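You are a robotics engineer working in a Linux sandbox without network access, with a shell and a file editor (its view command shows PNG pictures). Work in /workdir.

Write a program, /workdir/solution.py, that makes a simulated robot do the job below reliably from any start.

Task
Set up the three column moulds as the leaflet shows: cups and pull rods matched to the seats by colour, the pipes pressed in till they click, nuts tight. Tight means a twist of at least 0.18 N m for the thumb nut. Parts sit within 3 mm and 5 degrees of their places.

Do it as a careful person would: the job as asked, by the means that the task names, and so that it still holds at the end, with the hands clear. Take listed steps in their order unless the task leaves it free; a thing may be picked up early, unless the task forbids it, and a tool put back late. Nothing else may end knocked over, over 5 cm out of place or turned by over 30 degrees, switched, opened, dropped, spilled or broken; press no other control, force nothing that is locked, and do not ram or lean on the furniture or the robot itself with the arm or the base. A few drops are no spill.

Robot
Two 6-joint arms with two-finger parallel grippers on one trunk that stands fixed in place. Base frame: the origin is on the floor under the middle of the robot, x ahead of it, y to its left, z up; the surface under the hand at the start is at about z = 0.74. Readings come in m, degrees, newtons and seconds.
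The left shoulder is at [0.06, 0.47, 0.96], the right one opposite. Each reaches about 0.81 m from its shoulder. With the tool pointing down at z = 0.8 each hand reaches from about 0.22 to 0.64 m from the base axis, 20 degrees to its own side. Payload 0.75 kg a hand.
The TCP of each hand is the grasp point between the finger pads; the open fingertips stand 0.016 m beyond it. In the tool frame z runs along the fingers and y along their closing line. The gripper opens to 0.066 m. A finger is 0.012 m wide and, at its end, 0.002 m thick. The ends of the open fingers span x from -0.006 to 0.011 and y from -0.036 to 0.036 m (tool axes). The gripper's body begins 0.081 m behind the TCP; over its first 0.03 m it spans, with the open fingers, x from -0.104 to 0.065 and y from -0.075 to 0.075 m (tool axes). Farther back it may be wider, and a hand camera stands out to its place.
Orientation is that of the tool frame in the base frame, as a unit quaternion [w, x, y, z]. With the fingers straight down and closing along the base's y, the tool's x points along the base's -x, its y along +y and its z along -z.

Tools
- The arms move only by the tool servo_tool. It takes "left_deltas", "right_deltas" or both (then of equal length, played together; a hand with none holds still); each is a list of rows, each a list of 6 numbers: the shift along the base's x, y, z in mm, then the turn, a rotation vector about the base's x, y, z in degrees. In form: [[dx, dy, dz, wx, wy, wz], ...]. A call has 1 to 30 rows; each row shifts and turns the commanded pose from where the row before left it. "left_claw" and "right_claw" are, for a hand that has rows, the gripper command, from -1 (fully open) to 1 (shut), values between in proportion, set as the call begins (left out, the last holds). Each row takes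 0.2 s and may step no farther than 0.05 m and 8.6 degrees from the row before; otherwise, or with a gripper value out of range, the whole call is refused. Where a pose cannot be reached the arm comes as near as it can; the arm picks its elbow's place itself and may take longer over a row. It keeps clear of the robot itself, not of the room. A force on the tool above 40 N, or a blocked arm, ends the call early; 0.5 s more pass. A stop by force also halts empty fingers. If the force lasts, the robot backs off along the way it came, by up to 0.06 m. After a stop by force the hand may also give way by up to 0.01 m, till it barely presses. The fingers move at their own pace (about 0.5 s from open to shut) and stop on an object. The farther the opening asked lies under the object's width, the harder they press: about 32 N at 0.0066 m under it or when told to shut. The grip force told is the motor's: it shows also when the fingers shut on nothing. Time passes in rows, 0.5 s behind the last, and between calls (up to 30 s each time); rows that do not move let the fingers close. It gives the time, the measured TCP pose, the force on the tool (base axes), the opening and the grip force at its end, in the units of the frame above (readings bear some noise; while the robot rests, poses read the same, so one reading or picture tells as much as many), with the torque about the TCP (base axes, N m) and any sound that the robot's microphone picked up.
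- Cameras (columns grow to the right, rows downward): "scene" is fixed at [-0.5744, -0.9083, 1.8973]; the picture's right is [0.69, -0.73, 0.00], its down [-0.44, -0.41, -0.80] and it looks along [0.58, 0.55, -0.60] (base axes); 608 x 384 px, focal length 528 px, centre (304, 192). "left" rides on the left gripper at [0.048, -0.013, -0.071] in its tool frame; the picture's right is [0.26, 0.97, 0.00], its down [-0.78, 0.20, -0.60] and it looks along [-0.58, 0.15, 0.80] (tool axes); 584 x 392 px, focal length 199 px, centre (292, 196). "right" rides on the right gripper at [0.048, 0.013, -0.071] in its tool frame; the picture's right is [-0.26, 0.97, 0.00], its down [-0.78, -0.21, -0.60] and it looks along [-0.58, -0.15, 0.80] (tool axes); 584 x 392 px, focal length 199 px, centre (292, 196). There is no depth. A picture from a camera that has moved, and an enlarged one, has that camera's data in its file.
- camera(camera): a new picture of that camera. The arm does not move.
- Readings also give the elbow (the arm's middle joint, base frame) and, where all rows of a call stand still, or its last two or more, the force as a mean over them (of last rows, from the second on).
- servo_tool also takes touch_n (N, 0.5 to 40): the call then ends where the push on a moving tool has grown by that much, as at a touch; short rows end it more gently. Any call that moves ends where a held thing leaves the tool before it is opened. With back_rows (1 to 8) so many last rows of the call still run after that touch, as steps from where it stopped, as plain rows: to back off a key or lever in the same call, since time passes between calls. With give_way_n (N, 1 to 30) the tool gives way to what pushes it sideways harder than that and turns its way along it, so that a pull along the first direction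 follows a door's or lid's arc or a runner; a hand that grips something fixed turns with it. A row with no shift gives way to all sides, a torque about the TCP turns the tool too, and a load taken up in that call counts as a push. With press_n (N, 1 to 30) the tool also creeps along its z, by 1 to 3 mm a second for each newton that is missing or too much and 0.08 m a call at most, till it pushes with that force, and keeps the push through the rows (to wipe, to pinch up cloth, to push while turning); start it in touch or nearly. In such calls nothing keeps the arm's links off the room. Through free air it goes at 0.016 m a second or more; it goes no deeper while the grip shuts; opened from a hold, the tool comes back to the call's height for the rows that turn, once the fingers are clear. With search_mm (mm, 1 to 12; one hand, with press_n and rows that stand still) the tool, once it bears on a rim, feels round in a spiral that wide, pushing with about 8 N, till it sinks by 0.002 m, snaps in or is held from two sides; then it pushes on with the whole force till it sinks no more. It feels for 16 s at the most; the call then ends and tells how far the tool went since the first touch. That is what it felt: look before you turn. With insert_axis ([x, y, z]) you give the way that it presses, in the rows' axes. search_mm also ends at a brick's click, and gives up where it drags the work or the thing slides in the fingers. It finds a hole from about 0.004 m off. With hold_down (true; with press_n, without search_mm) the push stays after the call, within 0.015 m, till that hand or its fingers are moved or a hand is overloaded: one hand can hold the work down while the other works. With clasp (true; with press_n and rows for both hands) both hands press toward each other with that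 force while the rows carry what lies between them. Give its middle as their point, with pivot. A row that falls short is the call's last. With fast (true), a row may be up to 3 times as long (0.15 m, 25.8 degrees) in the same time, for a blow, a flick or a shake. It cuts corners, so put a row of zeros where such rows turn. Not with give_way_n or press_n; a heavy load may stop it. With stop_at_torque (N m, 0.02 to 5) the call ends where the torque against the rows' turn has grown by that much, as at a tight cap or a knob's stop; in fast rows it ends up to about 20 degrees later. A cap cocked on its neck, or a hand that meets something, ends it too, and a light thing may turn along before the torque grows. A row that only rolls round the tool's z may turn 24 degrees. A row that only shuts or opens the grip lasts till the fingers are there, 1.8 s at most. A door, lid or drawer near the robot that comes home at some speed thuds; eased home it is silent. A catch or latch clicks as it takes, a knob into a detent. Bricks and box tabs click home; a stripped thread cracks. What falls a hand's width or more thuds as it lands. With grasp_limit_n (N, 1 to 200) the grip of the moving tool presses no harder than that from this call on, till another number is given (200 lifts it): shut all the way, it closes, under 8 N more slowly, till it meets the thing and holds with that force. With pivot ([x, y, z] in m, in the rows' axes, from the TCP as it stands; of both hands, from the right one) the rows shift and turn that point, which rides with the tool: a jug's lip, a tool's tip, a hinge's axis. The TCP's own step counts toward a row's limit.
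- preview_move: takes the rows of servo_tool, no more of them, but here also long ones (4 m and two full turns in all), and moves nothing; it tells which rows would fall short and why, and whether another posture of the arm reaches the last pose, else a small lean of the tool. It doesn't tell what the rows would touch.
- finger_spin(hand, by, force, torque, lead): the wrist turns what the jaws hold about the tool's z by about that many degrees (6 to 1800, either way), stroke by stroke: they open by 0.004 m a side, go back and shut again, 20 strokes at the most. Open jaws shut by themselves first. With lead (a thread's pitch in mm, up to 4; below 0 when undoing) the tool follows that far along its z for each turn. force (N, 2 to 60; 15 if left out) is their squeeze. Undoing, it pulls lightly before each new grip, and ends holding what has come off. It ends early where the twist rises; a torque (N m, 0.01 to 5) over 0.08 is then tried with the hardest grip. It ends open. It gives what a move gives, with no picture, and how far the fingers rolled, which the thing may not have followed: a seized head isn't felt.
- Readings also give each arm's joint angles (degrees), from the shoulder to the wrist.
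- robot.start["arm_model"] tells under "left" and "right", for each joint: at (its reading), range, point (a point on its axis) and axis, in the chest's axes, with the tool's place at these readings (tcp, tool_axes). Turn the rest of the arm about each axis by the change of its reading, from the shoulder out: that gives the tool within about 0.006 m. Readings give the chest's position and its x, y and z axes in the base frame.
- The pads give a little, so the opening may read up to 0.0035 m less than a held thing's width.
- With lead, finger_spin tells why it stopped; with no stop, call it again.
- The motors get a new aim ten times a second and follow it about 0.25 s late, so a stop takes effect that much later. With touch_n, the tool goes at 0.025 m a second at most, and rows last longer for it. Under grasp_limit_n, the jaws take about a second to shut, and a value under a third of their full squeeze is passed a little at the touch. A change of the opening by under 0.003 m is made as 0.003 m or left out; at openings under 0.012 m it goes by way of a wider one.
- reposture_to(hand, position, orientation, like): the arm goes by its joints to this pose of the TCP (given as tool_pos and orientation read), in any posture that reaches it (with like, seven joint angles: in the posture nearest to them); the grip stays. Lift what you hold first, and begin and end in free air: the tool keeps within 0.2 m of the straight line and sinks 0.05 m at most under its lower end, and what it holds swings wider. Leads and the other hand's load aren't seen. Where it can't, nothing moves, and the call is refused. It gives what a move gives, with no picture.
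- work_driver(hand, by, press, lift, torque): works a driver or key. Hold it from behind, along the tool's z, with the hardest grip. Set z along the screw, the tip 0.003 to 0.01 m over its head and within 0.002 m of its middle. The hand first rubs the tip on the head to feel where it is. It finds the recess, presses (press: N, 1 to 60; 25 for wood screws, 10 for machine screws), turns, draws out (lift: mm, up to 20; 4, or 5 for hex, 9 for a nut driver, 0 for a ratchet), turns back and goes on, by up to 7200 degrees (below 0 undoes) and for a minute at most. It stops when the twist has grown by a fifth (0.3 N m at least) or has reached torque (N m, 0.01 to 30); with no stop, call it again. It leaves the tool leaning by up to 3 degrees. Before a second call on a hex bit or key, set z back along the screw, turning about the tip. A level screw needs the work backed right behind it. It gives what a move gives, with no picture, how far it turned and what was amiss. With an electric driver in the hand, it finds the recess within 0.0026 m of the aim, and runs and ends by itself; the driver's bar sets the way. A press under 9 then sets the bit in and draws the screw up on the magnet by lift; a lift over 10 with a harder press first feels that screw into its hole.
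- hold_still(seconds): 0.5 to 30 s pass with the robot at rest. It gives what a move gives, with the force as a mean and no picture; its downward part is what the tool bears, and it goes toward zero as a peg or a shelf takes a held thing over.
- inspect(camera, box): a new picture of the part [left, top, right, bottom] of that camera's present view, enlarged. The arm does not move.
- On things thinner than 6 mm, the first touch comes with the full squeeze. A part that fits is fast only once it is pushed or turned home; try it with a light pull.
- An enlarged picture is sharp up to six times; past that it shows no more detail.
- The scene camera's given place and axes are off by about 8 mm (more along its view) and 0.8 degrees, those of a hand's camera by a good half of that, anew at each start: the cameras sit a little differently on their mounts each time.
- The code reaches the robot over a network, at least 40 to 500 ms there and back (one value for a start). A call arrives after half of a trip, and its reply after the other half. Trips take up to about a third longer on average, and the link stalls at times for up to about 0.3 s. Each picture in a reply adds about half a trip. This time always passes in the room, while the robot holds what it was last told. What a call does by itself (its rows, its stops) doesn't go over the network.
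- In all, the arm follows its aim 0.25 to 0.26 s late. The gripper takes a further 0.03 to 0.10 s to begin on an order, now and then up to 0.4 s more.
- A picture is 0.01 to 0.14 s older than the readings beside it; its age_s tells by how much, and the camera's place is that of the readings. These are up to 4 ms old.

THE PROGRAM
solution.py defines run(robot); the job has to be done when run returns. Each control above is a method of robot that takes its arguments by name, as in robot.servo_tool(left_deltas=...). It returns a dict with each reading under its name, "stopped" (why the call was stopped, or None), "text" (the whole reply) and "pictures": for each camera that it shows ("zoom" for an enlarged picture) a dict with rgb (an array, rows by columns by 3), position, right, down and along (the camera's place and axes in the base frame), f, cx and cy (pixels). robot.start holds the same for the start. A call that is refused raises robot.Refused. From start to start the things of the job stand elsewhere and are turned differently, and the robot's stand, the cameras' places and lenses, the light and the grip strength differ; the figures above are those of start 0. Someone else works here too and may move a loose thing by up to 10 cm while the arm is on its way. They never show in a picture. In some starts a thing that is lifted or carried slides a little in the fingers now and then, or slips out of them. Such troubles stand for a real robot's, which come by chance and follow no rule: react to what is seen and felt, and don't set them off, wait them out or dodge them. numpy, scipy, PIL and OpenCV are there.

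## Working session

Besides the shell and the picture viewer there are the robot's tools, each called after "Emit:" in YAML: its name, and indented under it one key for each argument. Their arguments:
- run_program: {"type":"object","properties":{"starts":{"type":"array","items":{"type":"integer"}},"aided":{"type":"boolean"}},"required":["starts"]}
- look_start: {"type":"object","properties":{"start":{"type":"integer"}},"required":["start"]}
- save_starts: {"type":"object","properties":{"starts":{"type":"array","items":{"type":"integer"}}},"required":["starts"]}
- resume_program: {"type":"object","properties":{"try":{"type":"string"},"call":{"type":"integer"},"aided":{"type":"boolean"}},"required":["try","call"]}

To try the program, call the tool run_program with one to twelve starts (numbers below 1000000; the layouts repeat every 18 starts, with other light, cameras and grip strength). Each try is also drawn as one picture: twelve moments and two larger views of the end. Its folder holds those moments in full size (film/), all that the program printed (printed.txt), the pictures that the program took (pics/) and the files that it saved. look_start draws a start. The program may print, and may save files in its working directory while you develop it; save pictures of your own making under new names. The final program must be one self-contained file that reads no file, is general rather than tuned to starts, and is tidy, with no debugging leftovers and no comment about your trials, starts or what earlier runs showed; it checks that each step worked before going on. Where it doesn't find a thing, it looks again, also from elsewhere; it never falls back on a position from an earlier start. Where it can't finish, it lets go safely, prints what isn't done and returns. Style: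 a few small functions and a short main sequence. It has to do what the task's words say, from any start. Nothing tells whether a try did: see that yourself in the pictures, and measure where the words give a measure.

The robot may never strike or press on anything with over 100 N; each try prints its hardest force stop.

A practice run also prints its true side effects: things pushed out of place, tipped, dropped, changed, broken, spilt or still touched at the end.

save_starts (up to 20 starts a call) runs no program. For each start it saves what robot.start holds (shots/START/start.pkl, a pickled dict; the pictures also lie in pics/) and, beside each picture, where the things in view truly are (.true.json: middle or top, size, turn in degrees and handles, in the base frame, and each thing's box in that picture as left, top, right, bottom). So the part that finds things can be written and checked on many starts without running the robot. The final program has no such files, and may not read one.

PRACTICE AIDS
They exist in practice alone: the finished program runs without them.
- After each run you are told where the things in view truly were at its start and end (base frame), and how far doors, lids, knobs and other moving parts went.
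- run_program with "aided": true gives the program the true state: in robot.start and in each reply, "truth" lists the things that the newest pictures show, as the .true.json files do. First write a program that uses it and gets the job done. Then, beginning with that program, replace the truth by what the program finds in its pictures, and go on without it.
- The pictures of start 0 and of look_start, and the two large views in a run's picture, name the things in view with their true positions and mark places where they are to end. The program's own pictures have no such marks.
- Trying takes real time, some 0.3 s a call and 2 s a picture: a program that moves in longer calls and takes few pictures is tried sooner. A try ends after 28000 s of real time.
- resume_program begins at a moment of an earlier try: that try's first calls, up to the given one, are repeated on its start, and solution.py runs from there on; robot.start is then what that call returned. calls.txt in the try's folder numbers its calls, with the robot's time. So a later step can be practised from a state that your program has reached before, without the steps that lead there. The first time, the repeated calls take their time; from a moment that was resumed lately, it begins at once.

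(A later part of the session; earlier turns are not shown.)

```bash
cd /workdir; cat src/a_geom.py src/b_shape.py
```

```text
"""Sets up the three column moulds: cups, pipes, brace, thumb nuts, pull rods and collars.

Parts are found by fitting edge models to the hand cameras' pictures. One Kalman filter holds the
poses of all parts together with the errors of the arms and cameras, so every picture also
calibrates the robot. Lengths are in metres and angles in radians, but shapes are given in mm.
"""
import cv2
import numpy as np
from scipy.linalg import block_diag
from scipy.spatial import ConvexHull
from scipy.spatial.transform import Rotation

MM, DEG = 1e-3, np.pi / 180
X, Y, Z = 0, 1, 2
TABLE, TRAY = 0.740, 0.744
RNG = np.random.default_rng(0)
norm = np.linalg.norm


class Trouble(Exception):
    """A step did not work."""


# ---------------------------------------------------------------- poses

def pose(position=(0, 0, 0), axes=np.eye(3)):
    T = np.eye(4)
    T[:3, :3], T[:3, 3] = axes, position
    return T


def shift(x=0, y=0, z=0):
    return pose((x, y, z))


def turn(axis, angle):
    T, i, j = np.eye(4), (axis + 1) % 3, (axis + 2) % 3
    T[i, i] = T[j, j] = np.cos(angle)
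    T[j, i] = np.sin(angle)
    T[i, j] = -T[j, i]
    return T


def inv(T):
    return pose(-T[:3, 3] @ T[:3, :3], T[:3, :3].T)


def apply(T, points):
    return points @ T[:3, :3].T + T[:3, 3]


def from_twist(twist):
    return pose(twist[:3], cv2.Rodrigues(np.array(twist[3:], float))[0])


def to_twist(T):
    return np.r_[T[:3, 3], Rotation.from_matrix(T[:3, :3]).as_rotvec()]


def adjoint(T):
    A = np.zeros((6, 6))
    x, y, z = T[:3, 3]
    A[:3, :3] = A[3:, 3:] = T[:3, :3]
    A[:3, 3:] = np.array([[0, -z, y], [z, 0, -x], [-y, x, 0]]) @ T[:3, :3]
    return A


def spread(mm, deg):
    """Covariance of a pose from standard deviations, one for all three axes or one for each."""
    return np.diag(np.r_[np.ones(3) * mm * MM, np.ones(3) * deg * DEG] ** 2)


class Frame:
    """A pose relative to a parent frame, or to the room. All frames share one error covariance."""
    frames, cov = [], np.zeros((0, 0))

    def __init__(self, parent, nominal, cov):
        self.parent, self.nominal, self.fix = parent, nominal, np.eye(4)
        self.slot = slice(len(Frame.cov), len(Frame.cov) + 6)
        Frame.frames.append(self)
        Frame.cov = block_diag(Frame.cov, cov)

    def pose(self):
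        T = self.nominal @ self.fix
        return self.parent.pose() @ T if self.parent else T

    def jacobian(self, other):
        """How the errors of all frames show in this frame's pose as seen from the other."""
        J, back = np.zeros((6, len(Frame.cov))), inv(self.pose())
        for frame, sign in ((self, 1), (other, -1)):
            while frame:
                J[:, frame.slot] += sign * adjoint(back @ frame.pose())
                frame = frame.parent
        return J

    def doubt(self, other):
        J = self.jacobian(other)
        return J @ Frame.cov @ J.T

    def loosen(self, cov, keep=1.0):
        """Adds uncertainty, and keeps only a share of the present error."""
        Frame.cov[self.slot] *= keep
        Frame.cov[:, self.slot] *= keep
        Frame.cov[self.slot, self.slot] += cov

    def put(self, parent, nominal, cov):
        self.parent, self.nominal, self.fix = parent, nominal, np.eye(4)
        self.loosen(cov, keep=0)

    def attach(self, parent, cov):
        """Changes the parent and keeps the pose."""
        A = np.eye(len(Frame.cov))
        A[self.slot] = self.jacobian(parent)
        Frame.cov = A @ Frame.cov @ A.T
        T = inv(parent.pose()) @ self.pose() if parent else self.pose()
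        self.parent, self.nominal, self.fix = parent, T, np.eye(4)
        self.loosen(cov)

    def observe(self, other, change, before, after):
        """Takes in a fit that moved this frame by `change` and narrowed its covariance."""
        gain = Frame.cov @ self.jacobian(other).T @ np.linalg.inv(before)
        Frame.cov -= gain @ (before - after) @ gain.T
        Frame.cov = (Frame.cov + Frame.cov.T) / 2
        for frame in Frame.frames:
            frame.fix = frame.fix @ from_twist(gain[frame.slot] @ change)


# ---------------------------------------------------------------- shapes

# Contrast of each material against an average background: log brightness, log R/G, log G/B.
MATERIALS = dict(none=(0, 0, 0), unknown=(0, 0, 0), finger=(-1, 0, 0), steel=(0, .1, 0),
                 wood=(0, .3, .35), white=(.4, 0, 0), black=(-.6, 0, 0),
                 pink=(0, .6, -.2), yellow=(0, .3, .9), blue=(0, -.45, -.4))
CONTRAST = np.array(list(MATERIALS.values()))
UNKNOWN, FINGER, FAR = 1, 2, 9.0


def segment(a, b, step):
    length = norm(b - a)
    n = max(2, int(length / step))
    return a + np.outer((np.arange(n) + .5) / n, b - a), np.tile((b - a) / length, (n, 1))


class Lathe:
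    """A solid of revolution about z, from (radius, z) corners that run up its outer side."""

    def __init__(self, material, profile, x=0, y=0):
        self.material = list(MATERIALS).index(material)
        self.profile, self.origin = np.array(profile) * MM, np.array([x, y, 0]) * MM
        r, z = self.profile.T
        self.centre = self.origin + [0, 0, (z.min() + z.max()) / 2]
        self.half = np.array([r.max(), np.ptp(z) / 2])
        self.radius = norm(self.half)

    def edges(self, eye, step):
        """Points and tangents of the corner circles, and of the outline as seen from the eye."""
        eye = eye - self.origin
        for r, z in np.unique(self.profile[self.profile[:, 0] > 0], axis=0):
            a = np.linspace(0, 2 * np.pi, max(12, int(2 * np.pi * r / step)), endpoint=False)
            cos, sin = np.cos(a), np.sin(a)
            yield self.origin + np.c_[r * cos, r * sin, 0 * a + z], np.c_[-sin, cos, 0 * a]
        for (r0, z0), (r1, z1) in zip(self.profile, self.profile[1:]):
            cos = (r0 + (r1 - r0) / (z1 - z0) * (eye[Z] - z0)) / norm(eye[:2]) if z1 > z0 else 1
            for side in (-1, 1) if abs(cos) < 1 else ():
                a = np.arctan2(eye[Y], eye[X]) + side * np.arccos(cos)
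                ends = [self.origin + [r * np.cos(a), r * np.sin(a), z] for r, z in ((r0, z0), (r1, z1))]
                yield segment(*ends, step)

    def cast(self, eye, rays):
        """Where each ray first hits, in ray lengths, and the z part of the normal there."""
        eye, (dx, dy, dz) = eye - self.origin, rays.T
        (r0, z0), (r1, z1) = self.profile[:-1].T[..., None], self.profile[1:].T[..., None]
        flat = z0 == z1
        slope = (r1 - r0) / np.where(flat, 1, z1 - z0)
        r = r0 + slope * (eye[Z] - z0)
        a = dx * dx + dy * dy - (slope * dz) ** 2
        b = dx * eye[X] + dy * eye[Y] - slope * r * dz
        root = np.sqrt(b * b - a * (eye[:2] @ eye[:2] - r * r))
        t = np.where(flat, (z0 - eye[Z]) / dz, (-b - np.sign(z1 - z0) * root) / a)
        r, z = np.hypot(eye[X] + t * dx, eye[Y] + t * dy), eye[Z] + t * dz
        t = np.where((np.where(flat, (r - r0) * (r - r1), (z - z0) * (z - z1)) < 0) & (t > 0), t, FAR)
        return t.min(0), ((r0 - r1) / np.hypot(r1 - r0, z1 - z0))[t.argmin(0), 0]

    def distance(self, points):
        d = points - self.centre
        return np.maximum(np.hypot(d[:, X], d[:, Y]) - self.half[0], abs(d[:, Z]) - self.half[1])


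class Hull:
    """A convex solid, with (x, radius) holes along z."""

    def __init__(self, material, corners, holes=()):
        self.material = list(MATERIALS).index(material)
        self.corners, self.holes = np.array(corners) * MM, np.reshape(holes, (-1, 2)) * MM
        self.centre = self.corners.mean(0)
        self.radius = norm(self.corners - self.centre, axis=1).max()
        self.planes = np.unique(ConvexHull(self.corners).equations.round(7), axis=0)
        on = abs(self.corners @ self.planes[:, :3].T + self.planes[:, 3]) < 1e-5
        self.lines = [(i, j) for i in range(len(on)) for j in range(i) if (on[i] & on[j]).sum() > 1]

    def edges(self, eye, step):
        for i, j in self.lines if self.material != UNKNOWN else ():
            yield segment(self.corners[i], self.corners[j], step)

    def cast(self, eye, rays):
        along = self.planes[:, :3] @ rays.T
        t = -(self.planes @ np.r_[eye, 1])[:, None] / along
        entries = np.where(along < 0, t, -FAR)
        near = entries.max(0)
        hit = (near > 0) & (near < np.where(along > 0, t, FAR).min(0))
        for x, r in self.holes:
            hit &= np.hypot(eye[X] + near * rays[:, X] - x, eye[Y] + near * rays[:, Y]) > r
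        return np.where(hit, near, FAR), self.planes[entries.argmax(0), Z]

    def distance(self, points):
        return (points @ self.planes[:, :3].T + self.planes[:, 3]).max(1)


def box(xs, ys, zs):
    return [(x, y, z) for x in xs for y in ys for z in zs]


SEAT_X = dict(pink=-72, yellow=0, blue=72)
POST_X, ROW_Y = (-137, 137), 3
BOARD_TOP, RING_TOP, SHOULDER, STUD_TOP = 23, 31, 105, 127
CUP_FLOOR, CUP_HEIGHT, PIPE_LENGTH, BRACE_THICK, SPIGOT = 2.2, 24, 120, 10, 10


def shape(kind, colour):
    if kind == "base":
        ring = [(30.9, BOARD_TOP), (30.9, RING_TOP), (27.6, RING_TOP), (27.6, BOARD_TOP)]
        post = [(7, BOARD_TOP), (7, SHOULDER), (3, SHOULDER), (3, STUD_TOP), (0, STUD_TOP)]
        return ([Hull("wood", box((-155, 155), (-55, 55), (3.3, BOARD_TOP)))]
                + [Lathe(name, ring, x, ROW_Y) for name, x in SEAT_X.items()]
                + [Lathe("steel", post, x, ROW_Y) for x in POST_X])
    if kind == "brace":
        holes = [(x, 23) for x in SEAT_X.values()] + [(x, 3.3) for x in POST_X]
        return ([Hull("wood", box((-150, 150), (-29, 29), (0, BRACE_THICK)), holes)]
                + [Lathe("wood", [(r, BRACE_THICK), (r, 0)], x) for x, r in holes])
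    if kind == "nut":
        octagon = [(14.4 * np.cos(a), 14.4 * np.sin(a), z) for a in np.arange(8) * 45 * DEG for z in (6, 18)]
        return [Hull("black", octagon, [(0, 2.8)]), Lathe("black", [(2.8, 18), (2.8, 0), (9, 0), (9, 6)])]
    if kind == "rod":
        return [Lathe(colour, [(0, 0), (18, 0), (18, 5), (0, 5)]), Lathe("steel", [(2, 5), (2, 158)]),
                Lathe(colour, [(0, 158), (7.5, 158), (7.5, 178), (0, 178)])]
    profiles = dict(
        cup=[(0, 0), (25.6, 0), (25.6, CUP_HEIGHT), (23.4, CUP_HEIGHT), (23.4, CUP_FLOOR), (0, CUP_FLOOR)],
        pipe=[(19.5, 0), (22, 0), (22, PIPE_LENGTH), (19.5, PIPE_LENGTH), (19.5, 0)],
        collar=[(14.7, 0), (17.5, 0), (17.5, SPIGOT), (23.8, SPIGOT), (28, 18), (28, 34), (24.8, 34),
                (24.8, 20), (14.7, 9.6), (14.7, 0)])
    return [Lathe(colour, profiles[kind])]


def finger_shape(opening):
    """Both fingers in the tool frame: the tips, whose outline is known, and masks for the rest."""
    tip = box((-1.4, 8.3), (0, 2.2), [16]) + box((-16.8, 17.7), (4.1, 20), [-28])
    rest = box((-12, 19), (2, 20), [-13]) + box((-20, 33), (2, 34), [-36]) + box((-30, 26), (4, 44), [-80])
    return [Hull(material, [(x, side * (y + opening / MM / 2), z) for x, y, z in corners])
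            for material, corners in (("finger", tip), ("unknown", rest)) for side in (-1, 1)]
```

```bash
cd /workdir; cat src/c_vision.py src/d_arm.py
```

```text
# ---------------------------------------------------------------- vision

def sample(image, pixels):
    return cv2.remap(image, pixels.astype(np.float32), None, cv2.INTER_LINEAR, borderMode=cv2.BORDER_REPLICATE)


class View:
    """A picture, with the frame of the camera that took it and the things that it may show."""

    def __init__(self, picture, camera, things):
        self.camera, self.things = camera, things
        self.f, self.centre = picture["f"], np.array([picture["cx"], picture["cy"]]) - .5
        self.size = np.array(picture["rgb"].shape[1::-1])
        self.rgb = cv2.GaussianBlur(picture["rgb"].astype(np.float32), (0, 0), .6)
        r, g, b = np.moveaxis(np.log(self.rgb + 10), 2, 0)
        self.tone = np.dstack([(r + g + b) / 3, r - g, g - b])
        self.gradients = {}

    def project(self, points):
        return points[..., :2] / np.maximum(points[..., 2:], 5 * MM) * self.f + self.centre

    def shows(self, points):
        pixels = self.project(points)
        return (points[..., Z] > 20 * MM) & ((pixels > 3) & (pixels < self.size - 4)).all(-1)

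    def gradient(self, blur):
        if blur not in self.gradients:
            tone = cv2.GaussianBlur(self.tone, (0, 0), blur) * (2.5 * blur)
            self.gradients[blur] = np.gradient(tone, axis=1), np.gradient(tone, axis=0)
        return self.gradients[blur]

    def scene(self, without):
        back = inv(self.camera.pose())
        return [(thing, back @ thing.pose()) for thing in self.things if thing.known and thing is not without]

    def cast(self, scene, rays):
        """For each ray, the length, material and upward slope of what it meets in the scene."""
        depth, material, slope = np.full(len(rays), FAR), np.zeros(len(rays), int), np.zeros(len(rays))
        units, up = rays / norm(rays, axis=1)[:, None], self.camera.pose()[Z, :3]
        for thing, T in scene:
            for solid in thing.solids:
                centre = apply(T, solid.centre)
                gap = centre @ centre - solid.radius ** 2
                near = np.flatnonzero(units @ centre > (np.sqrt(gap) if gap > 0 else -FAR))
                if len(near):
                    with np.errstate(all="ignore"):
                        t, normal = solid.cast(inv(T)[:3, 3], rays[near] @ T[:3, :3])
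                    first = t < depth[near]
                    hit = near[first]
                    depth[hit], material[hit] = t[first], solid.material
                    slope[hit] = normal[first] * (up @ T[:3, Z]) * (solid.material != FINGER)
        return depth, material, slope


class Outline:
    """Points on the edges of a thing that a view should show if the thing is at pose T."""

    def __init__(self, view, thing, T):
        self.view, eye = view, inv(T)[:3, 3]
        step = max(.7 * MM, 4 * norm(eye) / view.f)
        edges = [edge for solid in thing.solids for edge in solid.edges(eye, step)]
        local, tangents = (np.concatenate(column) for column in zip(*edges))
        shown = view.shows(apply(T, local))
        local, tangents = local[shown], tangents[shown]
        points = apply(T, local)
        along = view.project(apply(T, local + 1e-5 * tangents)) - view.project(points)
        normals = along[:, ::-1] * [-1, 1] / (norm(along, axis=1)[:, None] + 1e-12)
        aside = np.c_[normals, 0 * normals[:, 0]] * .15 * MM
        hits = view.cast(view.scene(thing) + [(thing, T)], np.r_[points - aside, points + aside])
        depth, material, slope = (hit.reshape(2, -1) for hit in hits)
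        contrast = CONTRAST[material[1]] - CONTRAST[material[0]]
        contrast[:, 0] += .35 * (material[0] == material[1]) * (slope[1] - slope[0])
        keep = ((depth.max(0) > 1 - MM / points[:, Z]) & (norm(contrast, axis=1) > .15)
                & (material != UNKNOWN).all(0))
        self.local, points, self.normals, contrast = local[keep], points[keep], normals[keep], contrast[keep]
        self.count, self.pixels = len(points), view.project(points)
        self.contrast = contrast / (contrast ** 2).sum(1)[:, None]
        self.scale = view.f / points[:, Z]
        J = (T[:2, :3] - (points[:, :2] / points[:, 2:])[..., None] * T[Z, :3]) * self.scale[:, None, None]
        self.J = np.concatenate([J, np.cross(self.local[:, None], J)], 2)

    def score(self, twists, blur):
        """How well the picture's edges agree with the outline after each of the small motions."""
        some = slice(None, None, self.count // 120 + 1)
        pixels = self.pixels[some] + (twists @ self.J[some].reshape(-1, 6).T).reshape(len(twists), -1, 2)
        agreement = sum(np.einsum("mnk,nk->mn", sample(gradient, pixels), self.contrast[some] * normal[some, None])
                        for gradient, normal in zip(self.view.gradient(blur), self.normals.T))
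        return np.tanh(1.5 * agreement).mean(1)

    def search(self, cov, swarm=400):
        """The best small motion within the covariance, by a swarm of guesses that closes in."""
        root = np.linalg.cholesky(cov)
        width = np.sqrt(((self.J @ root) ** 2).sum((1, 2)).mean())
        guesses, step = np.r_[np.zeros((1, 6)), RNG.normal(size=(2 * swarm, 6)) * 1.2], 1.0
        while width * step > 1:
            blur = 2 ** np.clip(np.round(np.log2(width * step / 4)), 0, 3)
            merit = self.score(guesses @ root.T, blur) - .002 * (guesses ** 2).sum(1)
            best, step = guesses[np.argsort(-merit)[:swarm // 20]], step * .6
            jumps = RNG.normal(size=(swarm, 6)) * RNG.uniform(.2, .9, (swarm, 1)) * step
            guesses = np.r_[best, np.repeat(best, 20, 0) + jumps]
        return root @ guesses[0]

    def match(self, reach):
        """For each point, how many pixels off the nearest fitting edge lies, and how well it fits."""
        offsets, along = np.arange(-reach - 2, reach + 2.01, .5), self.normals[:, None, ::-1] * [-1, 1]
        line = self.pixels[:, None] + offsets[:, None] * self.normals[:, None]
        rgb, tone = (sum(sample(image, line + k * along) for k in (-1, 0, 1)) / 3
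                     for image in (self.view.rgb, self.view.tone))
        steep, offsets = norm(rgb[:, 3:-1] - rgb[:, 1:-3], axis=2), offsets[3:-3]
        before, here, after = steep[:, :-2], steep[:, 1:-1], steep[:, 2:]
        agreement = ((tone[:, 6:] - tone[:, :-6]) * self.contrast[:, None]).sum(2)
        weight = np.clip(2 * agreement, 0, 1) * (here >= before) * (here > after)
        offsets = offsets + np.clip((before - after) / np.minimum(before - 2 * here + after, -1e-6), -1, 1) / 4
        best = np.arange(self.count), (weight * np.exp(-(offsets / reach) ** 2)).argmax(1)
        return offsets[best], weight[best]


class Fit:
    """The pose of a thing in a view. Its quality is the share of the outline that was found."""

    def __init__(self, view, thing):
        self.view, self.thing, self.quality = view, thing, 0.0
        T = expected = inv(view.camera.pose()) @ thing.pose()
        self.before = thing.doubt(view.camera) + spread(.15, .1)
        prior, outline = np.linalg.inv(self.before), Outline(view, thing, T)
        self.count = outline.count
        for share, reach in ((1, 0), (1 / 16, 0), (0, 3), (0, 2), (0, 1.5)):
            if outline.count < 12:
                return
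            if share:
                step = outline.search(self.before * share)
            else:
                step, information = self.solve(outline, reach, prior, to_twist(inv(expected) @ T))
            T = T @ from_twist(step)
            if reach != 1.5 and step.any():
                outline = Outline(view, thing, T)
        self.change, self.after = to_twist(inv(expected) @ T), np.linalg.inv(information + prior)
        self.count, self.quality, self.outline = outline.count, self.share, outline

    def solve(self, outline, reach, prior, change):
        noise = np.hypot(1, .3 * MM * outline.scale)
        offsets, weights = outline.match(reach * np.round(np.median(noise)))
        J = np.einsum("nk,nkj->nj", outline.normals, outline.J) / noise[:, None]
        offsets, step = offsets / noise, np.zeros(6)
        for _ in range(5):
            w = weights / (1 + ((offsets - J @ step) * 2.5 / reach) ** 2) ** 2 * min(2, 150 / outline.count)
            information = J.T @ (J * w[:, None])
            step = np.linalg.solve(information + prior, J.T @ (w * offsets) - prior @ change)
        self.share = (weights * (abs(offsets - J @ step) < .8)).mean()
        return step, information

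    def accept(self):
        self.thing.observe(self.view.camera, self.change, self.before, self.after)


# ---------------------------------------------------------------- arms

UPPER_ARM, FOREARM, HAND, FULL_OPENING = 0.30594, 0.3, 0.1997, 0.066
SHOULDERS = dict(left=np.array([.06, .47, .96]), right=np.array([.06, -.47, .96]))
JOINTS = ((Z, 0), (Y, 0), (Y, UPPER_ARM), (Z, FOREARM), (Y, 0), (Z, 0))
SAG = np.array([0, -.8, -.45, 0, -.25, 0]) * DEG
PLAY = np.array([.2, .6, .35, .15, .12, .3]) * DEG
STIFFNESS = np.array([80, 240, 230, 25, 37, 15])


def links(q):
    return [shift(z=length) @ turn(axis, angle) for (axis, length), angle in zip(JOINTS, q)]


def forward(side, q):
    return np.linalg.multi_dot([pose(SHOULDERS[side]), *links(q), shift(z=HAND)])


def inverse(side, T):
    x, y, z = T[:3, 3] - HAND * T[:3, Z] - SHOULDERS[side]
    elbow = np.arccos(np.clip((x * x + y * y + z * z - UPPER_ARM ** 2 - FOREARM ** 2) / (2 * UPPER_ARM * FOREARM), -1, 1))
    swing = np.arctan2(y, x)
    lift = np.arctan2(np.hypot(x, y), z) - np.arctan2(FOREARM * np.sin(elbow), UPPER_ARM + FOREARM * np.cos(elbow))
    W = (turn(Z, swing) @ turn(Y, lift + elbow)).T @ T
    return np.array([swing, lift, elbow, np.arctan2(W[Y, Z], W[X, Z]), np.arccos(np.clip(W[Z, Z], -1, 1)),
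                     np.arctan2(W[Z, Y], -W[Z, X])])


def read_pose(reply, side):
    return pose(reply[side + "_tool_pos"], Rotation.from_quat(np.roll(reply[side + "_orientation"], -1)).as_matrix())


def camera_pose(picture):
    axes = np.c_[picture["right"], picture["down"], picture["along"]]
    return pose(picture["position"], Rotation.from_matrix(axes).as_matrix())


class Linkage:
    """The chain of frames from the shoulder to the tool, its camera and its fingers."""

    def __init__(self, start, side):
        self.side, self.opening = side, None
        self.chain = [Frame(None, pose(SHOULDERS[side]), spread(6, .7))]
        for (axis, _), deg in zip(JOINTS, (1, 1, 1, 2, 2, 2)):
            self.chain.append(Frame(self.chain[-1], np.eye(4), spread(.3, np.where(np.arange(3) == axis, deg, .05))))
        self.tool = Frame(self.chain[-1], shift(z=HAND), spread(.5, .12))
        mount = inv(read_pose(start, side)) @ camera_pose(start["pictures"][side])
        self.camera = Frame(self.tool, mount, spread(np.array([3, 3, 6]), .6))
        self.fingers = Frame(self.tool, np.eye(4), spread(.4, .4))
        self.fingers.known, self.fingers.kind = True, "fingers"
        self.q = inverse(side, read_pose(start, side))
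        self.sense(read_pose(start, side), start[side + "_opening"])

    def sense(self, T, opening):
        """Takes in a read pose. The tool's small unmodelled error fades with the way gone."""
        q = inverse(self.side, T)
        keep = np.exp(-norm(q - self.q) / (25 * DEG))
        self.tool.loosen(spread(.5, .12) * (1 - keep ** 2), keep)
        self.tool.fix, self.q = from_twist(to_twist(self.tool.fix) * keep), q
        for frame, link in zip(self.chain[1:], links(q)):
            frame.nominal = link
        if self.opening is None or abs(opening - self.opening) > .15 * MM:
            self.opening, self.fingers.solids = opening, finger_shape(opening)

    def true_pose(self, q):
        nominal = [self.chain[0].nominal, *links(q), self.tool.nominal]
        return np.linalg.multi_dot([T @ frame.fix for T, frame in zip(nominal, self.chain + [self.tool])])

    def joints(self, T, rounds=3):
        """The joint readings at which the tool truly is at T."""
        aim = T
        for _ in range(rounds):
            q = inverse(self.side, aim)
            aim = T @ inv(self.true_pose(q)) @ forward(self.side, q)
        return inverse(self.side, aim)


class Arm(Linkage):
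    """Moves by joint angles, with each joint's command led by the friction it has to overcome."""

    def __init__(self, robot, side):
        super().__init__(robot.start, side)
        self.robot, self.held, self.reply = robot, None, robot.start
        self.command = self.q + SAG
        self.lens = {key: robot.start["pictures"][side][key] for key in ("f", "cx", "cy")}

    def call(self, control, **arguments):
        self.reply = getattr(self.robot, control)(**arguments)
        self.sense(read_pose(self.reply, self.side), self.reply[self.side + "_opening"])

    def rows_to(self, command):
        start, self.command = self.command, command
        for n in range(1, 200):
            poses = [forward(self.side, q) for q in np.linspace(start, command, n + 1)]
            rows = np.array([np.r_[(B - A)[:3, 3] / MM, to_twist(B @ inv(A))[3:] / DEG] for A, B in zip(poses, poses[1:])])
            if norm(rows[:, :3], axis=1).max() < 40 and norm(rows[:, 3:], axis=1).max() < 8:
                break
        return rows.tolist()

    def follow(self, path, opening=None, rest=0, touching=False, **options):
        """Goes through joint readings, a row or more for each. In touch, the lead is left standing."""
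        rows, q, slack = [], self.q, np.clip(self.command - self.q - SAG, -PLAY, PLAY)
        for goal in path:
            q, slack = goal, np.clip(slack + 5 * (goal - q), -PLAY, PLAY)
            rows += self.rows_to(q + SAG + slack)
        rows += [[0.0] * 6] * rest
        if opening is not None:
            options[self.side + "_claw"] = float(np.clip(1 - 2 * opening / FULL_OPENING, -1, 1))
        for i in range(0, len(rows), 30):
            self.call("servo_tool", **{self.side + "_deltas": rows[i:i + 30]}, **options)
            if self.reply["stopped"]:
                self.command = self.q + SAG
                raise Trouble(f"the {self.side} arm was stopped: {self.reply['stopped']}")
        if not touching:
            self.command = self.q + SAG + slack

    def line(self, start, end, step):
        """Joint readings along a straight line between two true poses of the tool."""
        twist = to_twist(inv(start) @ end)
        n = int(max(norm(twist[:3]) / step, norm(twist[3:]) / (6 * DEG))) + 1
        return [self.joints(start @ from_twist(twist * (k + 1) / n)) for k in range(n)]

    def slide(self, T, step=10 * MM, **options):
        self.follow(self.line(self.tool.pose(), T, step), **options)

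    def settle(self, T, point=(0, 0, 0), across=.7 * MM, height=2 * MM):
        """Corrects the pose until this point of the tool is where it belongs."""
        for _ in range(5):
            miss = apply(self.tool.pose(), np.array(point)) - apply(T, np.array(point))
            twisted = norm(to_twist(inv(T) @ self.tool.pose())[3:])
            if norm(miss[:2]) < across and abs(miss[Z]) < height and twisted < .8 * DEG:
                break
            self.follow([self.joints(T)], rest=1)

    def yielding(self, q, point, force):
        """How far the joints have to be sent past q for this point of the tool to push straight down."""
        def height(q):
            return apply(forward(self.side, q), point)[Z]

        return -force * np.array([height(q + step) - height(q) for step in np.eye(6) * 1e-6]) * 1e6 / STIFFNESS

    def grip(self, opening):
        self.follow([], opening, rest=3, touching=True)

    def photograph(self, point=None, zoom=1):
        if zoom == 1:
            picture = self.robot.camera(camera=self.side)["pictures"][self.side]
        else:
            x, y, z = apply(inv(self.camera.pose()), point)
            middle = np.array([self.lens["cx"], self.lens["cy"]])
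            half = middle / zoom
            centre = np.clip(middle + self.lens["f"] * np.array([x, y]) / z, half, 2 * middle - half)
            area = np.r_[centre - half, centre + half].round().astype(int).tolist()
            picture = self.robot.inspect(camera=self.side, box=area)["pictures"]["zoom"]
        self.sense(camera_pose(picture) @ inv(self.camera.nominal), self.opening)
        return picture
```

```bash
cd /workdir; cat src/e_plan.py src/f_job.py
```

```text
# ---------------------------------------------------------------- parts and planning

# For each kind: the width between the fingers and the height at which their pads take it.
GRIPS = dict(cup=(51.2, 18), pipe=(44, 108), brace=(58, 9), nut=(26.6, 15), rod=(15, 168), collar=(56, 27))
PAD = np.array([3, 0, 9]) * MM
LOWEST = np.array([-100, -80, 18, -150, 22, -170]) * DEG
HIGHEST = np.array([120, 78, 150, 150, 121, 170]) * DEG


class Part(Frame):
    def __init__(self, kind, colour):
        super().__init__(None, np.eye(4), spread(0, 0))
        self.kind, self.colour, self.solids = kind, colour, shape(kind, colour)
        self.name = f"{colour} {kind}" if colour in SEAT_X else kind
        self.known = self.done = False
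        self.width, self.grip_height = np.array(GRIPS.get(kind, (0, 0))) * MM
        self.cloud = np.concatenate([points for solid in self.solids
                                     for points, _ in solid.edges(np.array([1., 0, 0]), 15 * MM)])
        self.height = self.cloud[:, Z].max()

    def middle(self):
        return apply(self.pose(), np.array([0, 0, self.height / 2]))

    def spins(self):
        """The turns about its axis that leave it the same to the fingers."""
        first, step = dict(brace=(0, 180), nut=(22.5, 45)).get(self.kind, (0, 15))
        return np.arange(first, 360, step) * DEG

    def grips(self):
        """Poses of the tool on the part, with the lean of each."""
        leans = np.array([0, 12, 24, 36, 48, 60, 72, -12, -24, -36, -48, -60, -72]) * DEG
        offsets = np.array([0, -36, 36, -72, 72] if self.kind == "brace" else [0]) * MM
        return [(lean, shift(x, 0, self.grip_height) @ turn(Y, np.pi - lean) @ pose(-PAD))
                for lean in leans for x in offsets]


def hand_balls(opening):
    """The hand as balls (x, y, z, radius) in the tool frame."""
    d = np.linspace(0, 96, 13)
    xs = (-1.4 - .33 * d, 3.5 - .05 * d, np.minimum(8.3 + .21 * d + 14 * (d > 35), 32))
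    ys = (opening / MM / 2 + .09 * d, opening / MM / 2 + 2.2 + .41 * d)
    fingers = [np.c_[x, side * y, 16 - d, 0 * d] for x in xs for y in ys for side in (-1, 1)]
    blocks = ((box((-20, 0, 20), np.linspace(-63, 63, 8), (-93, -118)), 13),
              (box(np.linspace(-92, 53, 9), (-15, 15), (-93, -122)), 13),
              (box([48], (-15, 0, 15), [-76]), 12), (box([0], [0], (-150, -175, -200)), 45))
    return np.concatenate(fingers + [np.c_[centres, np.full(len(centres), r)] for centres, r in blocks]) * MM


def strain(q):
    """How awkward a posture is: stretched, near the wrist's singularity or twisted."""
    if (q < LOWEST).any() or (q > HIGHEST).any():
        return np.inf
    _, _, elbow, twist, bend, roll = q / DEG
    return (max(0, 40 - elbow) / 15) ** 2 + (max(0, 40 - bend) / 15) ** 2 + (twist / 60) ** 2 + (roll / 300) ** 2


class Room:
    """What the hands have to keep clear of."""

    def __init__(self, parts, without=None):
        self.solids = [(solid, inv(part.pose()), apply(part.pose(), solid.centre)) for part in parts
                       if part.known and part is not without for solid in part.solids]
        self.back = parts[0].middle()[X] + .15 if parts[0].known else .62

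    def clearance(self, arm, T, q, balls):
        elbow = apply(pose(SHOULDERS[arm.side]) @ turn(Z, q[0]) @ turn(Y, q[1]), np.array([0, 0, UPPER_ARM]))
        points = np.r_[apply(T, balls[:, :3]), np.linspace(T[:3, 3] - HAND * T[:3, Z], elbow, 8)]
        radii = np.r_[balls[:, 3], np.full(8, .04)]
        behind = self.back + .25 * (points[:, Z] - TABLE) - points[:, X] + np.maximum(0, abs(points[:, Y]) - .25)
        gap = min(.04, (points[:, Z] - radii).min() - TRAY + 8 * MM, (behind - radii).min())
        low, high = (points - radii[:, None]).min(0), (points + radii[:, None]).max(0)
        for solid, back, centre in self.solids:
            if norm(centre - np.clip(centre, low, high)) - solid.radius < gap:
                gap = min(gap, (solid.distance(apply(back, points)) - radii).min())
        return gap

    def best_spin(self, arm, place, spins, grip, opening, rise, limit=np.inf):
        """The cost and the spin of the best way to hold this grip at a place and up to `rise` above."""
        options, balls = [], hand_balls(opening)
        for spin in spins:
            poses = [shift(z=z) @ place @ turn(Z, spin) @ grip for z in (0, rise / 2, rise)]
            rough = inverse(arm.side, poses[0])
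            if abs(poses[0][Z, Y]) < .15 and ((rough > LOWEST - .3) & (rough < HIGHEST + .2)).all():
                qs = [arm.joints(T, 1) for T in poses]
                options.append((max(map(strain, qs)), spin, poses, qs))
        best = (limit, None)
        for cost, spin, poses, qs in sorted(options, key=lambda option: option[0]):
            if cost < best[0]:
                gap = min(self.clearance(arm, T, q, balls) for T, q in zip(poses, qs))
                best = min(best, (cost + (max(0, 12 - gap / MM) / 4) ** 2 if gap > 0 else np.inf, spin),
                           key=lambda option: option[0])
        return best

    def path(self, arm, goal, balls):
        """Joint readings that lead to the goal: up, across and down, no higher than need be."""
        def gap(q):
            return self.clearance(arm, arm.true_pose(q), q, balls)

        def lifted(q, z):
            T = forward(arm.side, q)
            T[Z, 3] = max(T[Z, 3], z)
            wrist = T[:3, 3] - HAND * T[:3, Z] - SHOULDERS[arm.side]
            T[:2, 3] -= wrist[:2] * max(0, 1 - np.sqrt(max(.01, .596 ** 2 - wrist[Z] ** 2)) / norm(wrist[:2]))
            return np.clip(inverse(arm.side, T), LOWEST, HIGHEST)

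        options, needed = [], min(.025, gap(arm.q) - 3 * MM, gap(goal) - 3 * MM)
        top = max(forward(arm.side, q)[Z, 3] for q in (arm.q, goal))
        for z in [0, *(top + np.arange(0, .25, .03))]:
            path = [lifted(arm.q, z), lifted(goal, z), goal] if z else [goal]
            gaps = [gap(q) for a, b in zip([arm.q] + path, path)
                    for q in np.linspace(a, b, int(abs(b - a).max() / (4 * DEG)) + 2)]
            options.append((min(gaps) - needed, sum(g < .02 for g in gaps) * .0, path))
            if options[-1][0] >= 0:
                break
        return max(options, key=lambda option: option[0])[2]


# ---------------------------------------------------------------- handling

def about(z, cov):
    """A covariance given about the point at height z of a part, in the part's own frame."""
    A = adjoint(shift(z=z))
    return A @ cov @ A.T


def note(*words):
    pass


class Bench:
    """The two arms and the parts, and the ways to see and to handle them."""

    def __init__(self, robot):
        self.arms = [Arm(robot, side) for side in SHOULDERS]
        self.base, self.brace = Part("base", "wood"), Part("brace", "wood")
        self.cups, self.rods = ([Part(kind, colour) for colour in SEAT_X] for kind in ("cup", "rod"))
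        self.pipes, self.collars, self.nuts = ([Part(kind, colour) for _ in range(n)] for kind, colour, n in
                                               (("pipe", "white", 3), ("collar", "black", 3), ("nut", "black", 2)))
        self.parts = [self.base, self.brace, *self.pipes, *self.cups, *self.collars, *self.rods, *self.nuts]
        self.free_places, self.away = [], set(self.arms)

    def look(self, arm, first=(), point=None, zoom=1, picture=None):
        """Takes a picture and fits the known parts to it. Gives the fit of each."""
        view = View(picture or arm.photograph(point, zoom), arm.camera, self.parts + [arm.fingers])
        eye = arm.camera.pose()[:3, 3]
        others = sorted((part for part in self.parts if part.known), key=lambda part: norm(part.middle() - eye))
        fits = {}
        for thing in ([] if arm.held else [arm.fingers]) + [self.base, *first] + others[:7]:
            if thing.known and thing not in fits:
                fits[thing] = Fit(view, thing)
                if fits[thing].quality > .35:
                    fits[thing].accept()
        return fits

    def travel(self, arm, T, opening=None):
        """Moves a hand through free air, after parking the other one."""
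        for other in self.away - {arm}:
            home = shift(.27, SHOULDERS[other.side][Y] * .85, 1.08) @ turn(Y, np.pi)
            other.follow(self.way(other, home))
        self.away = {arm}
        arm.follow(self.way(arm, T), opening)

    def way(self, arm, T):
        balls = hand_balls(FULL_OPENING)
        if arm.held:
            cloud = apply(inv(arm.tool.pose()) @ arm.held.pose(), arm.held.cloud)
            balls = np.r_[balls, np.c_[cloud, np.zeros(len(cloud))]]
        return Room(self.parts, arm.held).path(arm, arm.joints(T), balls)

    def choose(self, part, source, target, entry, fussy):
        """The cheapest arm, grip and spin that take a part from one pose to another."""
        room, best = Room(self.parts, part), (40, None)
        for lean, grip in part.grips():
            cost = fussy * (lean / (30 * DEG)) ** 2 + abs(grip[X, 3]) * 20 * (part.kind == "brace")
            cost += 3 * (part.kind == "rod" and lean > 25 * DEG)
            for arm in self.arms:
                if cost < best[0]:
                    there, spin = room.best_spin(arm, target, part.spins(), grip, part.width + 6 * MM, entry + .02, best[0] - cost)
                    if spin is not None:
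                        here, spin = room.best_spin(arm, source, part.spins(), grip, self.gape(part), .04, best[0] - cost - there)
                        if spin is not None:
                            best = (cost + here + there, (arm, turn(Z, spin) @ grip))
        return best

    @staticmethod
    def gape(part):
        return min(FULL_OPENING, part.width + 14 * MM)

    def pick(self, arm, part, grip):
        def aim(rise):
            return shift(z=rise) @ part.pose() @ grip

        rise = apply(part.pose(), part.cloud)[:, Z].max() - apply(aim(0), PAD)[Z] + .017
        self.travel(arm, aim(rise + .02), self.gape(part))
        self.look(arm, [part])
        arm.slide(aim(rise))
        self.look(arm, [part])
        arm.settle(aim(rise), PAD, 1.2 * MM, 5 * MM)
        arm.slide(aim(2 * MM), 6 * MM)
        arm.settle(aim(0), PAD, 1 * MM, 1.2 * MM)
        note("grasp", part.name, to_twist(inv(aim(0)) @ arm.tool.pose()) / UNITS)
        arm.grip(0)
        if abs(arm.opening - part.width + MM) > 4 * MM:
            raise Trouble(f"the fingers did not close on the {part.name}")
        arm.held = part
        part.attach(arm.tool, about(part.grip_height, spread(1.5, np.array([2, 2, 1]))))
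        arm.slide(shift(z=.035) @ arm.tool.pose())
        self.look(arm, [part])
        note("in hand", part.name, to_twist(grip @ inv(arm.tool.pose()) @ part.pose()) / UNITS)

    def hold_over(self, arm, place, rise):
        """Picks the spin to bring the held part to `place()`. Gives the tool's aim at any height over it."""
        part = arm.held

        def grip():
            return inv(part.pose()) @ arm.tool.pose()

        spins = part.spins() - part.spins()[0]
        spin = Room(self.parts, part).best_spin(arm, place(), spins, grip(), part.width + 6 * MM, rise)[1]
        if spin is None:
            raise Trouble(f"the {part.name} cannot be brought to its place in this grip")
        return lambda z: place() @ shift(z=z) @ turn(Z, spin) @ grip()

    def release(self, arm, parent, cov):
        part, arm.held = arm.held, None
        part.attach(parent, cov)
        arm.command = arm.command
        arm.grip(min(FULL_OPENING, part.width + 8 * MM))
        rise = apply(part.pose(), part.cloud)[:, Z].max() - apply(arm.tool.pose(), PAD)[Z] + .03
        arm.slide(shift(z=rise) @ arm.tool.pose())

    def set_down(self, arm, place):
        aim = self.hold_over(arm, lambda: place, .03)
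        self.travel(arm, aim(.025))
        self.look(arm, [arm.held])
        arm.slide(aim(.008), 6 * MM)
        arm.settle(aim(.006), PAD, 2 * MM, 3 * MM)
        arm.slide(aim(-.003), 3 * MM, rest=1)
        part = arm.held
        self.release(arm, None, spread(2, 1))
        self.look(arm, [part])

    def fetch(self, part, target, entry):
        """Takes a part in a grip in which it can be put in, by way of a free place if need be."""
        cost, plan = self.choose(part, part.pose(), target, entry, 1)
        note("direct", part.name, cost)
        if cost > 8:
            place = min(self.free_places, key=lambda T: abs(T[Y, 3]))
            first, leg = self.choose(part, part.pose(), place, 0, .2)
            second = self.choose(part, place, target, entry, 1)[0]
            note("relay", first, second)
            if first + second + 5 < cost:
                self.pick(leg[0], part, leg[1])
                self.set_down(leg[0], place)
                cost, plan = self.choose(part, part.pose(), target, entry, 1)
        if not plan:
            raise Trouble(f"no arm can bring the {part.name} to its place")
        self.pick(plan[0], part, plan[1])
        return plan[0]

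    def line_up(self, arm, place, entry, guides):
        """Brings the held part to just over the place where it starts to go in."""
        part, aim = arm.held, self.hold_over(arm, place, entry + .02)
        self.travel(arm, aim(entry + .025))
        self.look(arm, [part, *guides])
        arm.slide(aim(entry + .01), 6 * MM)
        self.look(arm, [part, *guides], part.pose()[:3, 3], 2)
        foot = (inv(arm.tool.pose()) @ part.pose())[:3, 3]
        arm.slide(aim(entry + .005), 3 * MM)
        arm.settle(aim(entry + .004), foot, .5 * MM, 2.5 * MM)
        note("lined up", part.name, to_twist(inv(place()) @ part.pose()) / UNITS)
        return aim


UNITS = np.r_[[MM] * 3, [DEG] * 3]
```

```bash
cd /workdir; cat src/y_dev.py src/z_exp.py src/z_hyst.py; cat lg vw
```

```text
# ---- development only
import pickle, time, os, sys
np.set_printoptions(suppress=True, linewidth=200, precision=1)
LOG = None
def note(*words):
    global LOG
    LOG = LOG or open('log.txt', 'w')
    print(*[round(float(w), 2) if isinstance(w, float) else w for w in words], file=LOG, flush=True)
class Spy:
    def __init__(s, robot):
        s.r, s.start, s.Refused, s.n, s.truth = robot, robot.start, robot.Refused, 0, robot.start.get('truth')
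        s.f = open('calls.pkl', 'wb'); s.bench = None; s.t = 0
    def __getattr__(s, name):
        def call(**k):
            r = getattr(s.r, name)(**k); s.n += 1; s.truth = r.get('truth', s.truth); s.t = r.get('t', s.t)
            side = k.get('hand') or ('left' if 'left_deltas' in k else 'right')
            arm = s.bench and s.bench.arms[side == 'right']
            pickle.dump(dict(n=s.n, name=name, k=k, r={a: b for a, b in r.items() if a not in ('pictures',)}, cmd=arm and arm.command, side=side), s.f); s.f.flush()
            if name not in ('camera', 'inspect'):
                extra = {a: b for a, b in r.items() if b and not a.startswith(('left_', 'right_', 'chest')) and a not in ('t', 'text', 'pictures', 'truth') and 'joints allow' not in a}
                opts = {a: (len(b) if a.endswith('deltas') else round(b, 2) if isinstance(b, float) else b) for a, b in k.items()}
                note('   #%d t%.0f' % (s.n, r['t']), name if name != 'servo_tool' else '', opts, np.array(r[side + '_tool_pos']) * 1000, 'miss', '[%s]' % ' '.join('%.2f' % v for v in (inverse(side, read_pose(r, side)) - arm.goal) / DEG) if arm and hasattr(arm, 'goal') else '', 'F', r.get(side + '_mean force', r[side + '_force']), 'o', '%.1f' % (r[side + '_opening'] * 1000), extra or '', 'CLICK' * ('click' in r['text']))
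            return r
        return call
def true_pose(t):
    return pose(t['centre']) @ turn(Z, t['yaw'] * DEG) @ turn(X, np.pi / 2 * (t['tilt'] > 80)) @ shift(z=-t['size'][2] / 2)
def truth_of(part):
    L = [t for t in SPY.truth or [] if part.kind in t['name'].split()[-1] and (part.colour not in SEAT_X or part.colour in t['name'])]
    return min(L, key=lambda t: norm(t['centre'] - part.middle())) if L else None
def tell(*parts):
    for p in parts:
        t = truth_of(p)
        note('  ', p.name, 'est', p.middle() * 1000, 'tilt %.1f' % np.degrees(np.arccos(min(1, p.pose()[Z, Z]))), *(('true', np.array(t['centre']) * 1000, t['yaw'], t['tilt']) if t else ()))
def seed(bench, things):
    for t in things:
        k = t['name'].split()[-1]
        if k == 'tray': continue
        p = [p for p in bench.parts if p.kind == k and not p.known and (p.colour not in SEAT_X or p.colour in t['name'])][0]
        cov = spread(.3, .1) if k == 'base' else spread(3, 8) if 5 < t['tilt'] < 80 else spread(1.5, np.array([.3, .3, 1.]))
        p.put(None, true_pose(t), cov); p.known = True
    bench.free_places = [pose(c.pose()[:3, 3]) for c in bench.cups]
_follow = Arm.follow
def follow(self, path, *a, **k):
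    if len(path): self.goal = path[-1]
    return _follow(self, path, *a, **k)
Arm.follow = follow
_look = Bench.look
def look(self, arm, *a, **k):
    fits = _look(self, arm, *a, **k)
    F = list(fits.values()); im = np.ascontiguousarray(F[0].view.rgb.astype(np.uint8)[..., ::-1]) if F else None
    note('   look #%d' % SPY.n, arm.side, ' '.join('%s:%.2f/%d(%.1f)' % (f.thing.kind[:3], f.quality, f.count, norm(f.change[:3]) / MM) for f in F if f.quality))
    for f in F:
        for u in f.outline.pixels if f.quality else []: cv2.circle(im, tuple(int(x * 16) for x in u), 8, (255, 0, 255) if f.quality > .35 else (0, 255, 255), -1, cv2.LINE_AA, 4)
    if F: cv2.putText(im, '%d' % SPY.n, (5, 385), 0, .6, (0, 255, 255), 2); cv2.imwrite('v%04d.jpg' % SPY.n, im)
    return fits
Bench.look = look
def save(bench, tag):
    keep = [(a.robot, a.reply) for a in bench.arms]
    for a in bench.arms: a.robot = a.reply = None
    state = ([(Frame.frames.index(f.parent) if f.parent else -1, f.nominal, f.fix, getattr(f, 'known', 0), getattr(f, 'done', 0)) for f in Frame.frames], Frame.cov,
             [(a.command, a.q, a.held and bench.parts.index(a.held), a in bench.away) for a in bench.arms], bench.free_places)
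    pickle.dump(state, open(f'state_{tag}.pkl', 'wb'))
    for a, k in zip(bench.arms, keep): a.robot, a.reply = k
    note('== saved', tag, 'at call', SPY.n, 'cpu %.0f' % time.process_time())
def load(bench, path):
    fs, Frame.cov, arms, bench.free_places = pickle.load(open(path, 'rb'))
    for f, (p, n, x, known, done) in zip(Frame.frames, fs): f.parent, f.nominal, f.fix, f.known, f.done = Frame.frames[p] if p >= 0 else None, n, x, known, done
    bench.away = set()
    for a, (c, q, h, away) in zip(bench.arms, arms):
        a.command, a.q, a.held = c, q, h and bench.parts[h]
        if away: bench.away.add(a)
def run(robot):
    global SPY
    import json
    SPY = robot = Spy(robot); st = os.getcwd().split('start')[1]
    b = SPY.bench = Bench(robot)
    seed(b, json.load(open(f'/workdir/shots/{int(st) % 18}/pics/000_scene.true.json'))['things'])
    for arm in b.arms: b.look(arm, picture=robot.start['pictures'][arm.side])
    todo = sorted(b.pipes, key=lambda p: (p.pose()[Z, Z] < .5, p.middle()[X]))
    for cup, pipe in zip(b.cups[:2], todo):
        place = lambda: b.base.pose() @ shift(SEAT_X[cup.colour] * MM, ROW_Y * MM, BOARD_TOP * MM)
        arm = b.fetch(cup, place(), .008); tell(cup)
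        aim = b.line_up(arm, place, .008, []); tell(cup)
        arm.slide(aim(-.004), 3 * MM, rest=1, touching=True)
        note('seated', to_twist(inv(place()) @ cup.pose()) / UNITS); tell(cup, b.base)
        b.release(arm, b.base, spread(1, .5)); b.look(arm, [cup]); note('seen', to_twist(inv(place()) @ cup.pose()) / UNITS); tell(cup, b.base)
        b.look(arm, [cup], cup.middle(), 3)
        place = lambda: cup.pose() @ shift(z=CUP_FLOOR * MM)
        arm = b.fetch(pipe, place(), .022); tell(pipe)
        aim = b.line_up(arm, place, .022, [cup]); tell(pipe)
        for z in (.018, .012, .007):
            arm.slide(aim(z), 3 * MM, rest=1, touching=True)
            note('lowered', to_twist(inv(place()) @ pipe.pose()) / UNITS); tell(pipe, cup, b.base)
        q = arm.joints(aim(.003)); zero = arm.command + q - arm.q
        point = apply(inv(arm.tool.pose()) @ pipe.pose(), np.array([0, 0, pipe.grip_height]))
        for force in (5, 10, 15, 20, 25, 30, 20, 0):
            goal = zero + arm.yielding(q, point, force)
            rows = sum((arm.rows_to(c) for c in np.linspace(arm.command, goal, 4)[1:]), [])
            arm.goal = q
            arm.call('servo_tool', **{arm.side + '_deltas': rows + [[0] * 6] * 3})
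            note('pressed', force, to_twist(inv(place()) @ pipe.pose()) / UNITS); tell(pipe, cup, b.base)
        b.release(arm, cup, spread(2, 1)); b.look(arm, [pipe]); note('seen', to_twist(inv(place()) @ pipe.pose()) / UNITS); tell(pipe, b.base)
def run(robot):
    global PLAY
    st=int(os.getcwd().split('start')[1]); rng=np.random.default_rng(5+st)
    side='left' if st%2 else 'right'; sg=1 if side=='left' else -1
    a=Arm(robot,side); o=Arm(robot,'right' if st%2 else 'left'); out=[]
    o.follow([o.joints(shift(.27,-sg*.4,1.08)@turn(Y,np.pi))])
    P1=np.array([.2,.65,.2,.1,.08,.2])*DEG; P2=np.array([.22,.75,.3,.17,.15,.25])*DEG; P3=np.array([.2,.7,.25,0,0,0])*DEG
    def go(path,gain,ratio=.55,cap=99):
        path=path if isinstance(path,list) else [path]
        rows,q,slack=[],a.q,np.clip(a.command-a.q-SAG,-PLAY,PLAY)
        for goal in path:
            q,slack=goal,np.clip(slack+5*(goal-q),-PLAY,PLAY); rows+=a.rows_to(q+SAG+slack)
        last=np.array(rows.pop())
        size=lambda r:norm(r[:3])+3*norm(r[3:])
        while size(last)>.12 and len(rows)<29:
            r=last*min(1-ratio,cap/size(last)); rows.append(r.tolist()); last=last-r
        a.call('servo_tool',**{side+'_deltas':rows+[last.tolist()]})
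        a.command+=gain*(a.q+SAG+slack-a.command)
    for trial in range(6):
        r=rng.uniform(.6,.7); az=-sg*rng.uniform(35,55)*DEG; lean=np.arcsin((r-.56)/.2)
        T=pose(SHOULDERS[side]*[1,1,0]+[r*np.cos(az),r*np.sin(az),.95])@turn(Z,az)@turn(Y,np.pi-lean)@turn(Z,rng.uniform(-.1,.1))
        foot=apply(inv(T),T[:3,3]-[0,0,.108])
        for name,PLAY,gain,mode,cap in (('T1',P1,.6,0,99),('T2',P1,.6,1,99),('T3',P3,.6,1,99),('T4',P2,.6,1,.3),('T5',P2,.6,1,99),('T6',P2,1,1,.3)):
            go(a.joints(shift(*rng.uniform(-.02,.02,2),.05)@T),1,0)
            go(a.line(a.tool.pose(),shift(z=.015)@T,.01),1)
            go(a.line(a.tool.pose(),shift(z=.004)@T,.1),gain)
            E=[]; aim=shift(z=.004)@T
            err=lambda aim:(apply(a.tool.pose(),foot)-apply(aim,foot))
            for i in range(4):
                E.append(err(aim)*1000)
                if i==3: break
                if mode==0: go(a.joints(aim),gain)
                else:
                    J=np.array([apply(a.true_pose(a.q+d),foot)-apply(a.true_pose(a.q),foot) for d in np.eye(6)*1e-6]).T[:2,3:5]*1e6
                    go(a.q+np.r_[0,0,0,np.linalg.solve(J,-err(aim)[:2]),0],gain,cap=cap)
            go(a.line(a.tool.pose(),shift(z=-.004)@a.tool.pose(),.1),gain,cap=cap*2); E.append(err(T)*1000)
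            out.append((name,np.array(E)))
    pickle.dump(out,open('h.pkl','wb'))
#!/bin/bash
sed "s/{'left_deltas': /L/;s/{'right_deltas': /R/;s/'left_claw'/c/;s/'right_claw'/c/" runs/$1/log.txt | cut -c1-${W:-200}
#!/usr/bin/env python3
import sys,cv2,numpy as np,glob
run=sys.argv[1]; ims=[]
for n in sys.argv[2:]:
    p=f'runs/{run}/v{int(n):04d}.jpg' if n.isdigit() else glob.glob(f'runs/{run}/{n}')[0]
    ims.append(cv2.resize(cv2.imread(p),(584,392)))
c=2 if len(ims) in (2,4) else min(3,len(ims))
while len(ims)%c: ims.append(ims[0]*0)
cv2.imwrite('tmp/a.png',np.vstack([np.hstack(ims[i:i+c]) for i in range(0,len(ims),c)]))
```

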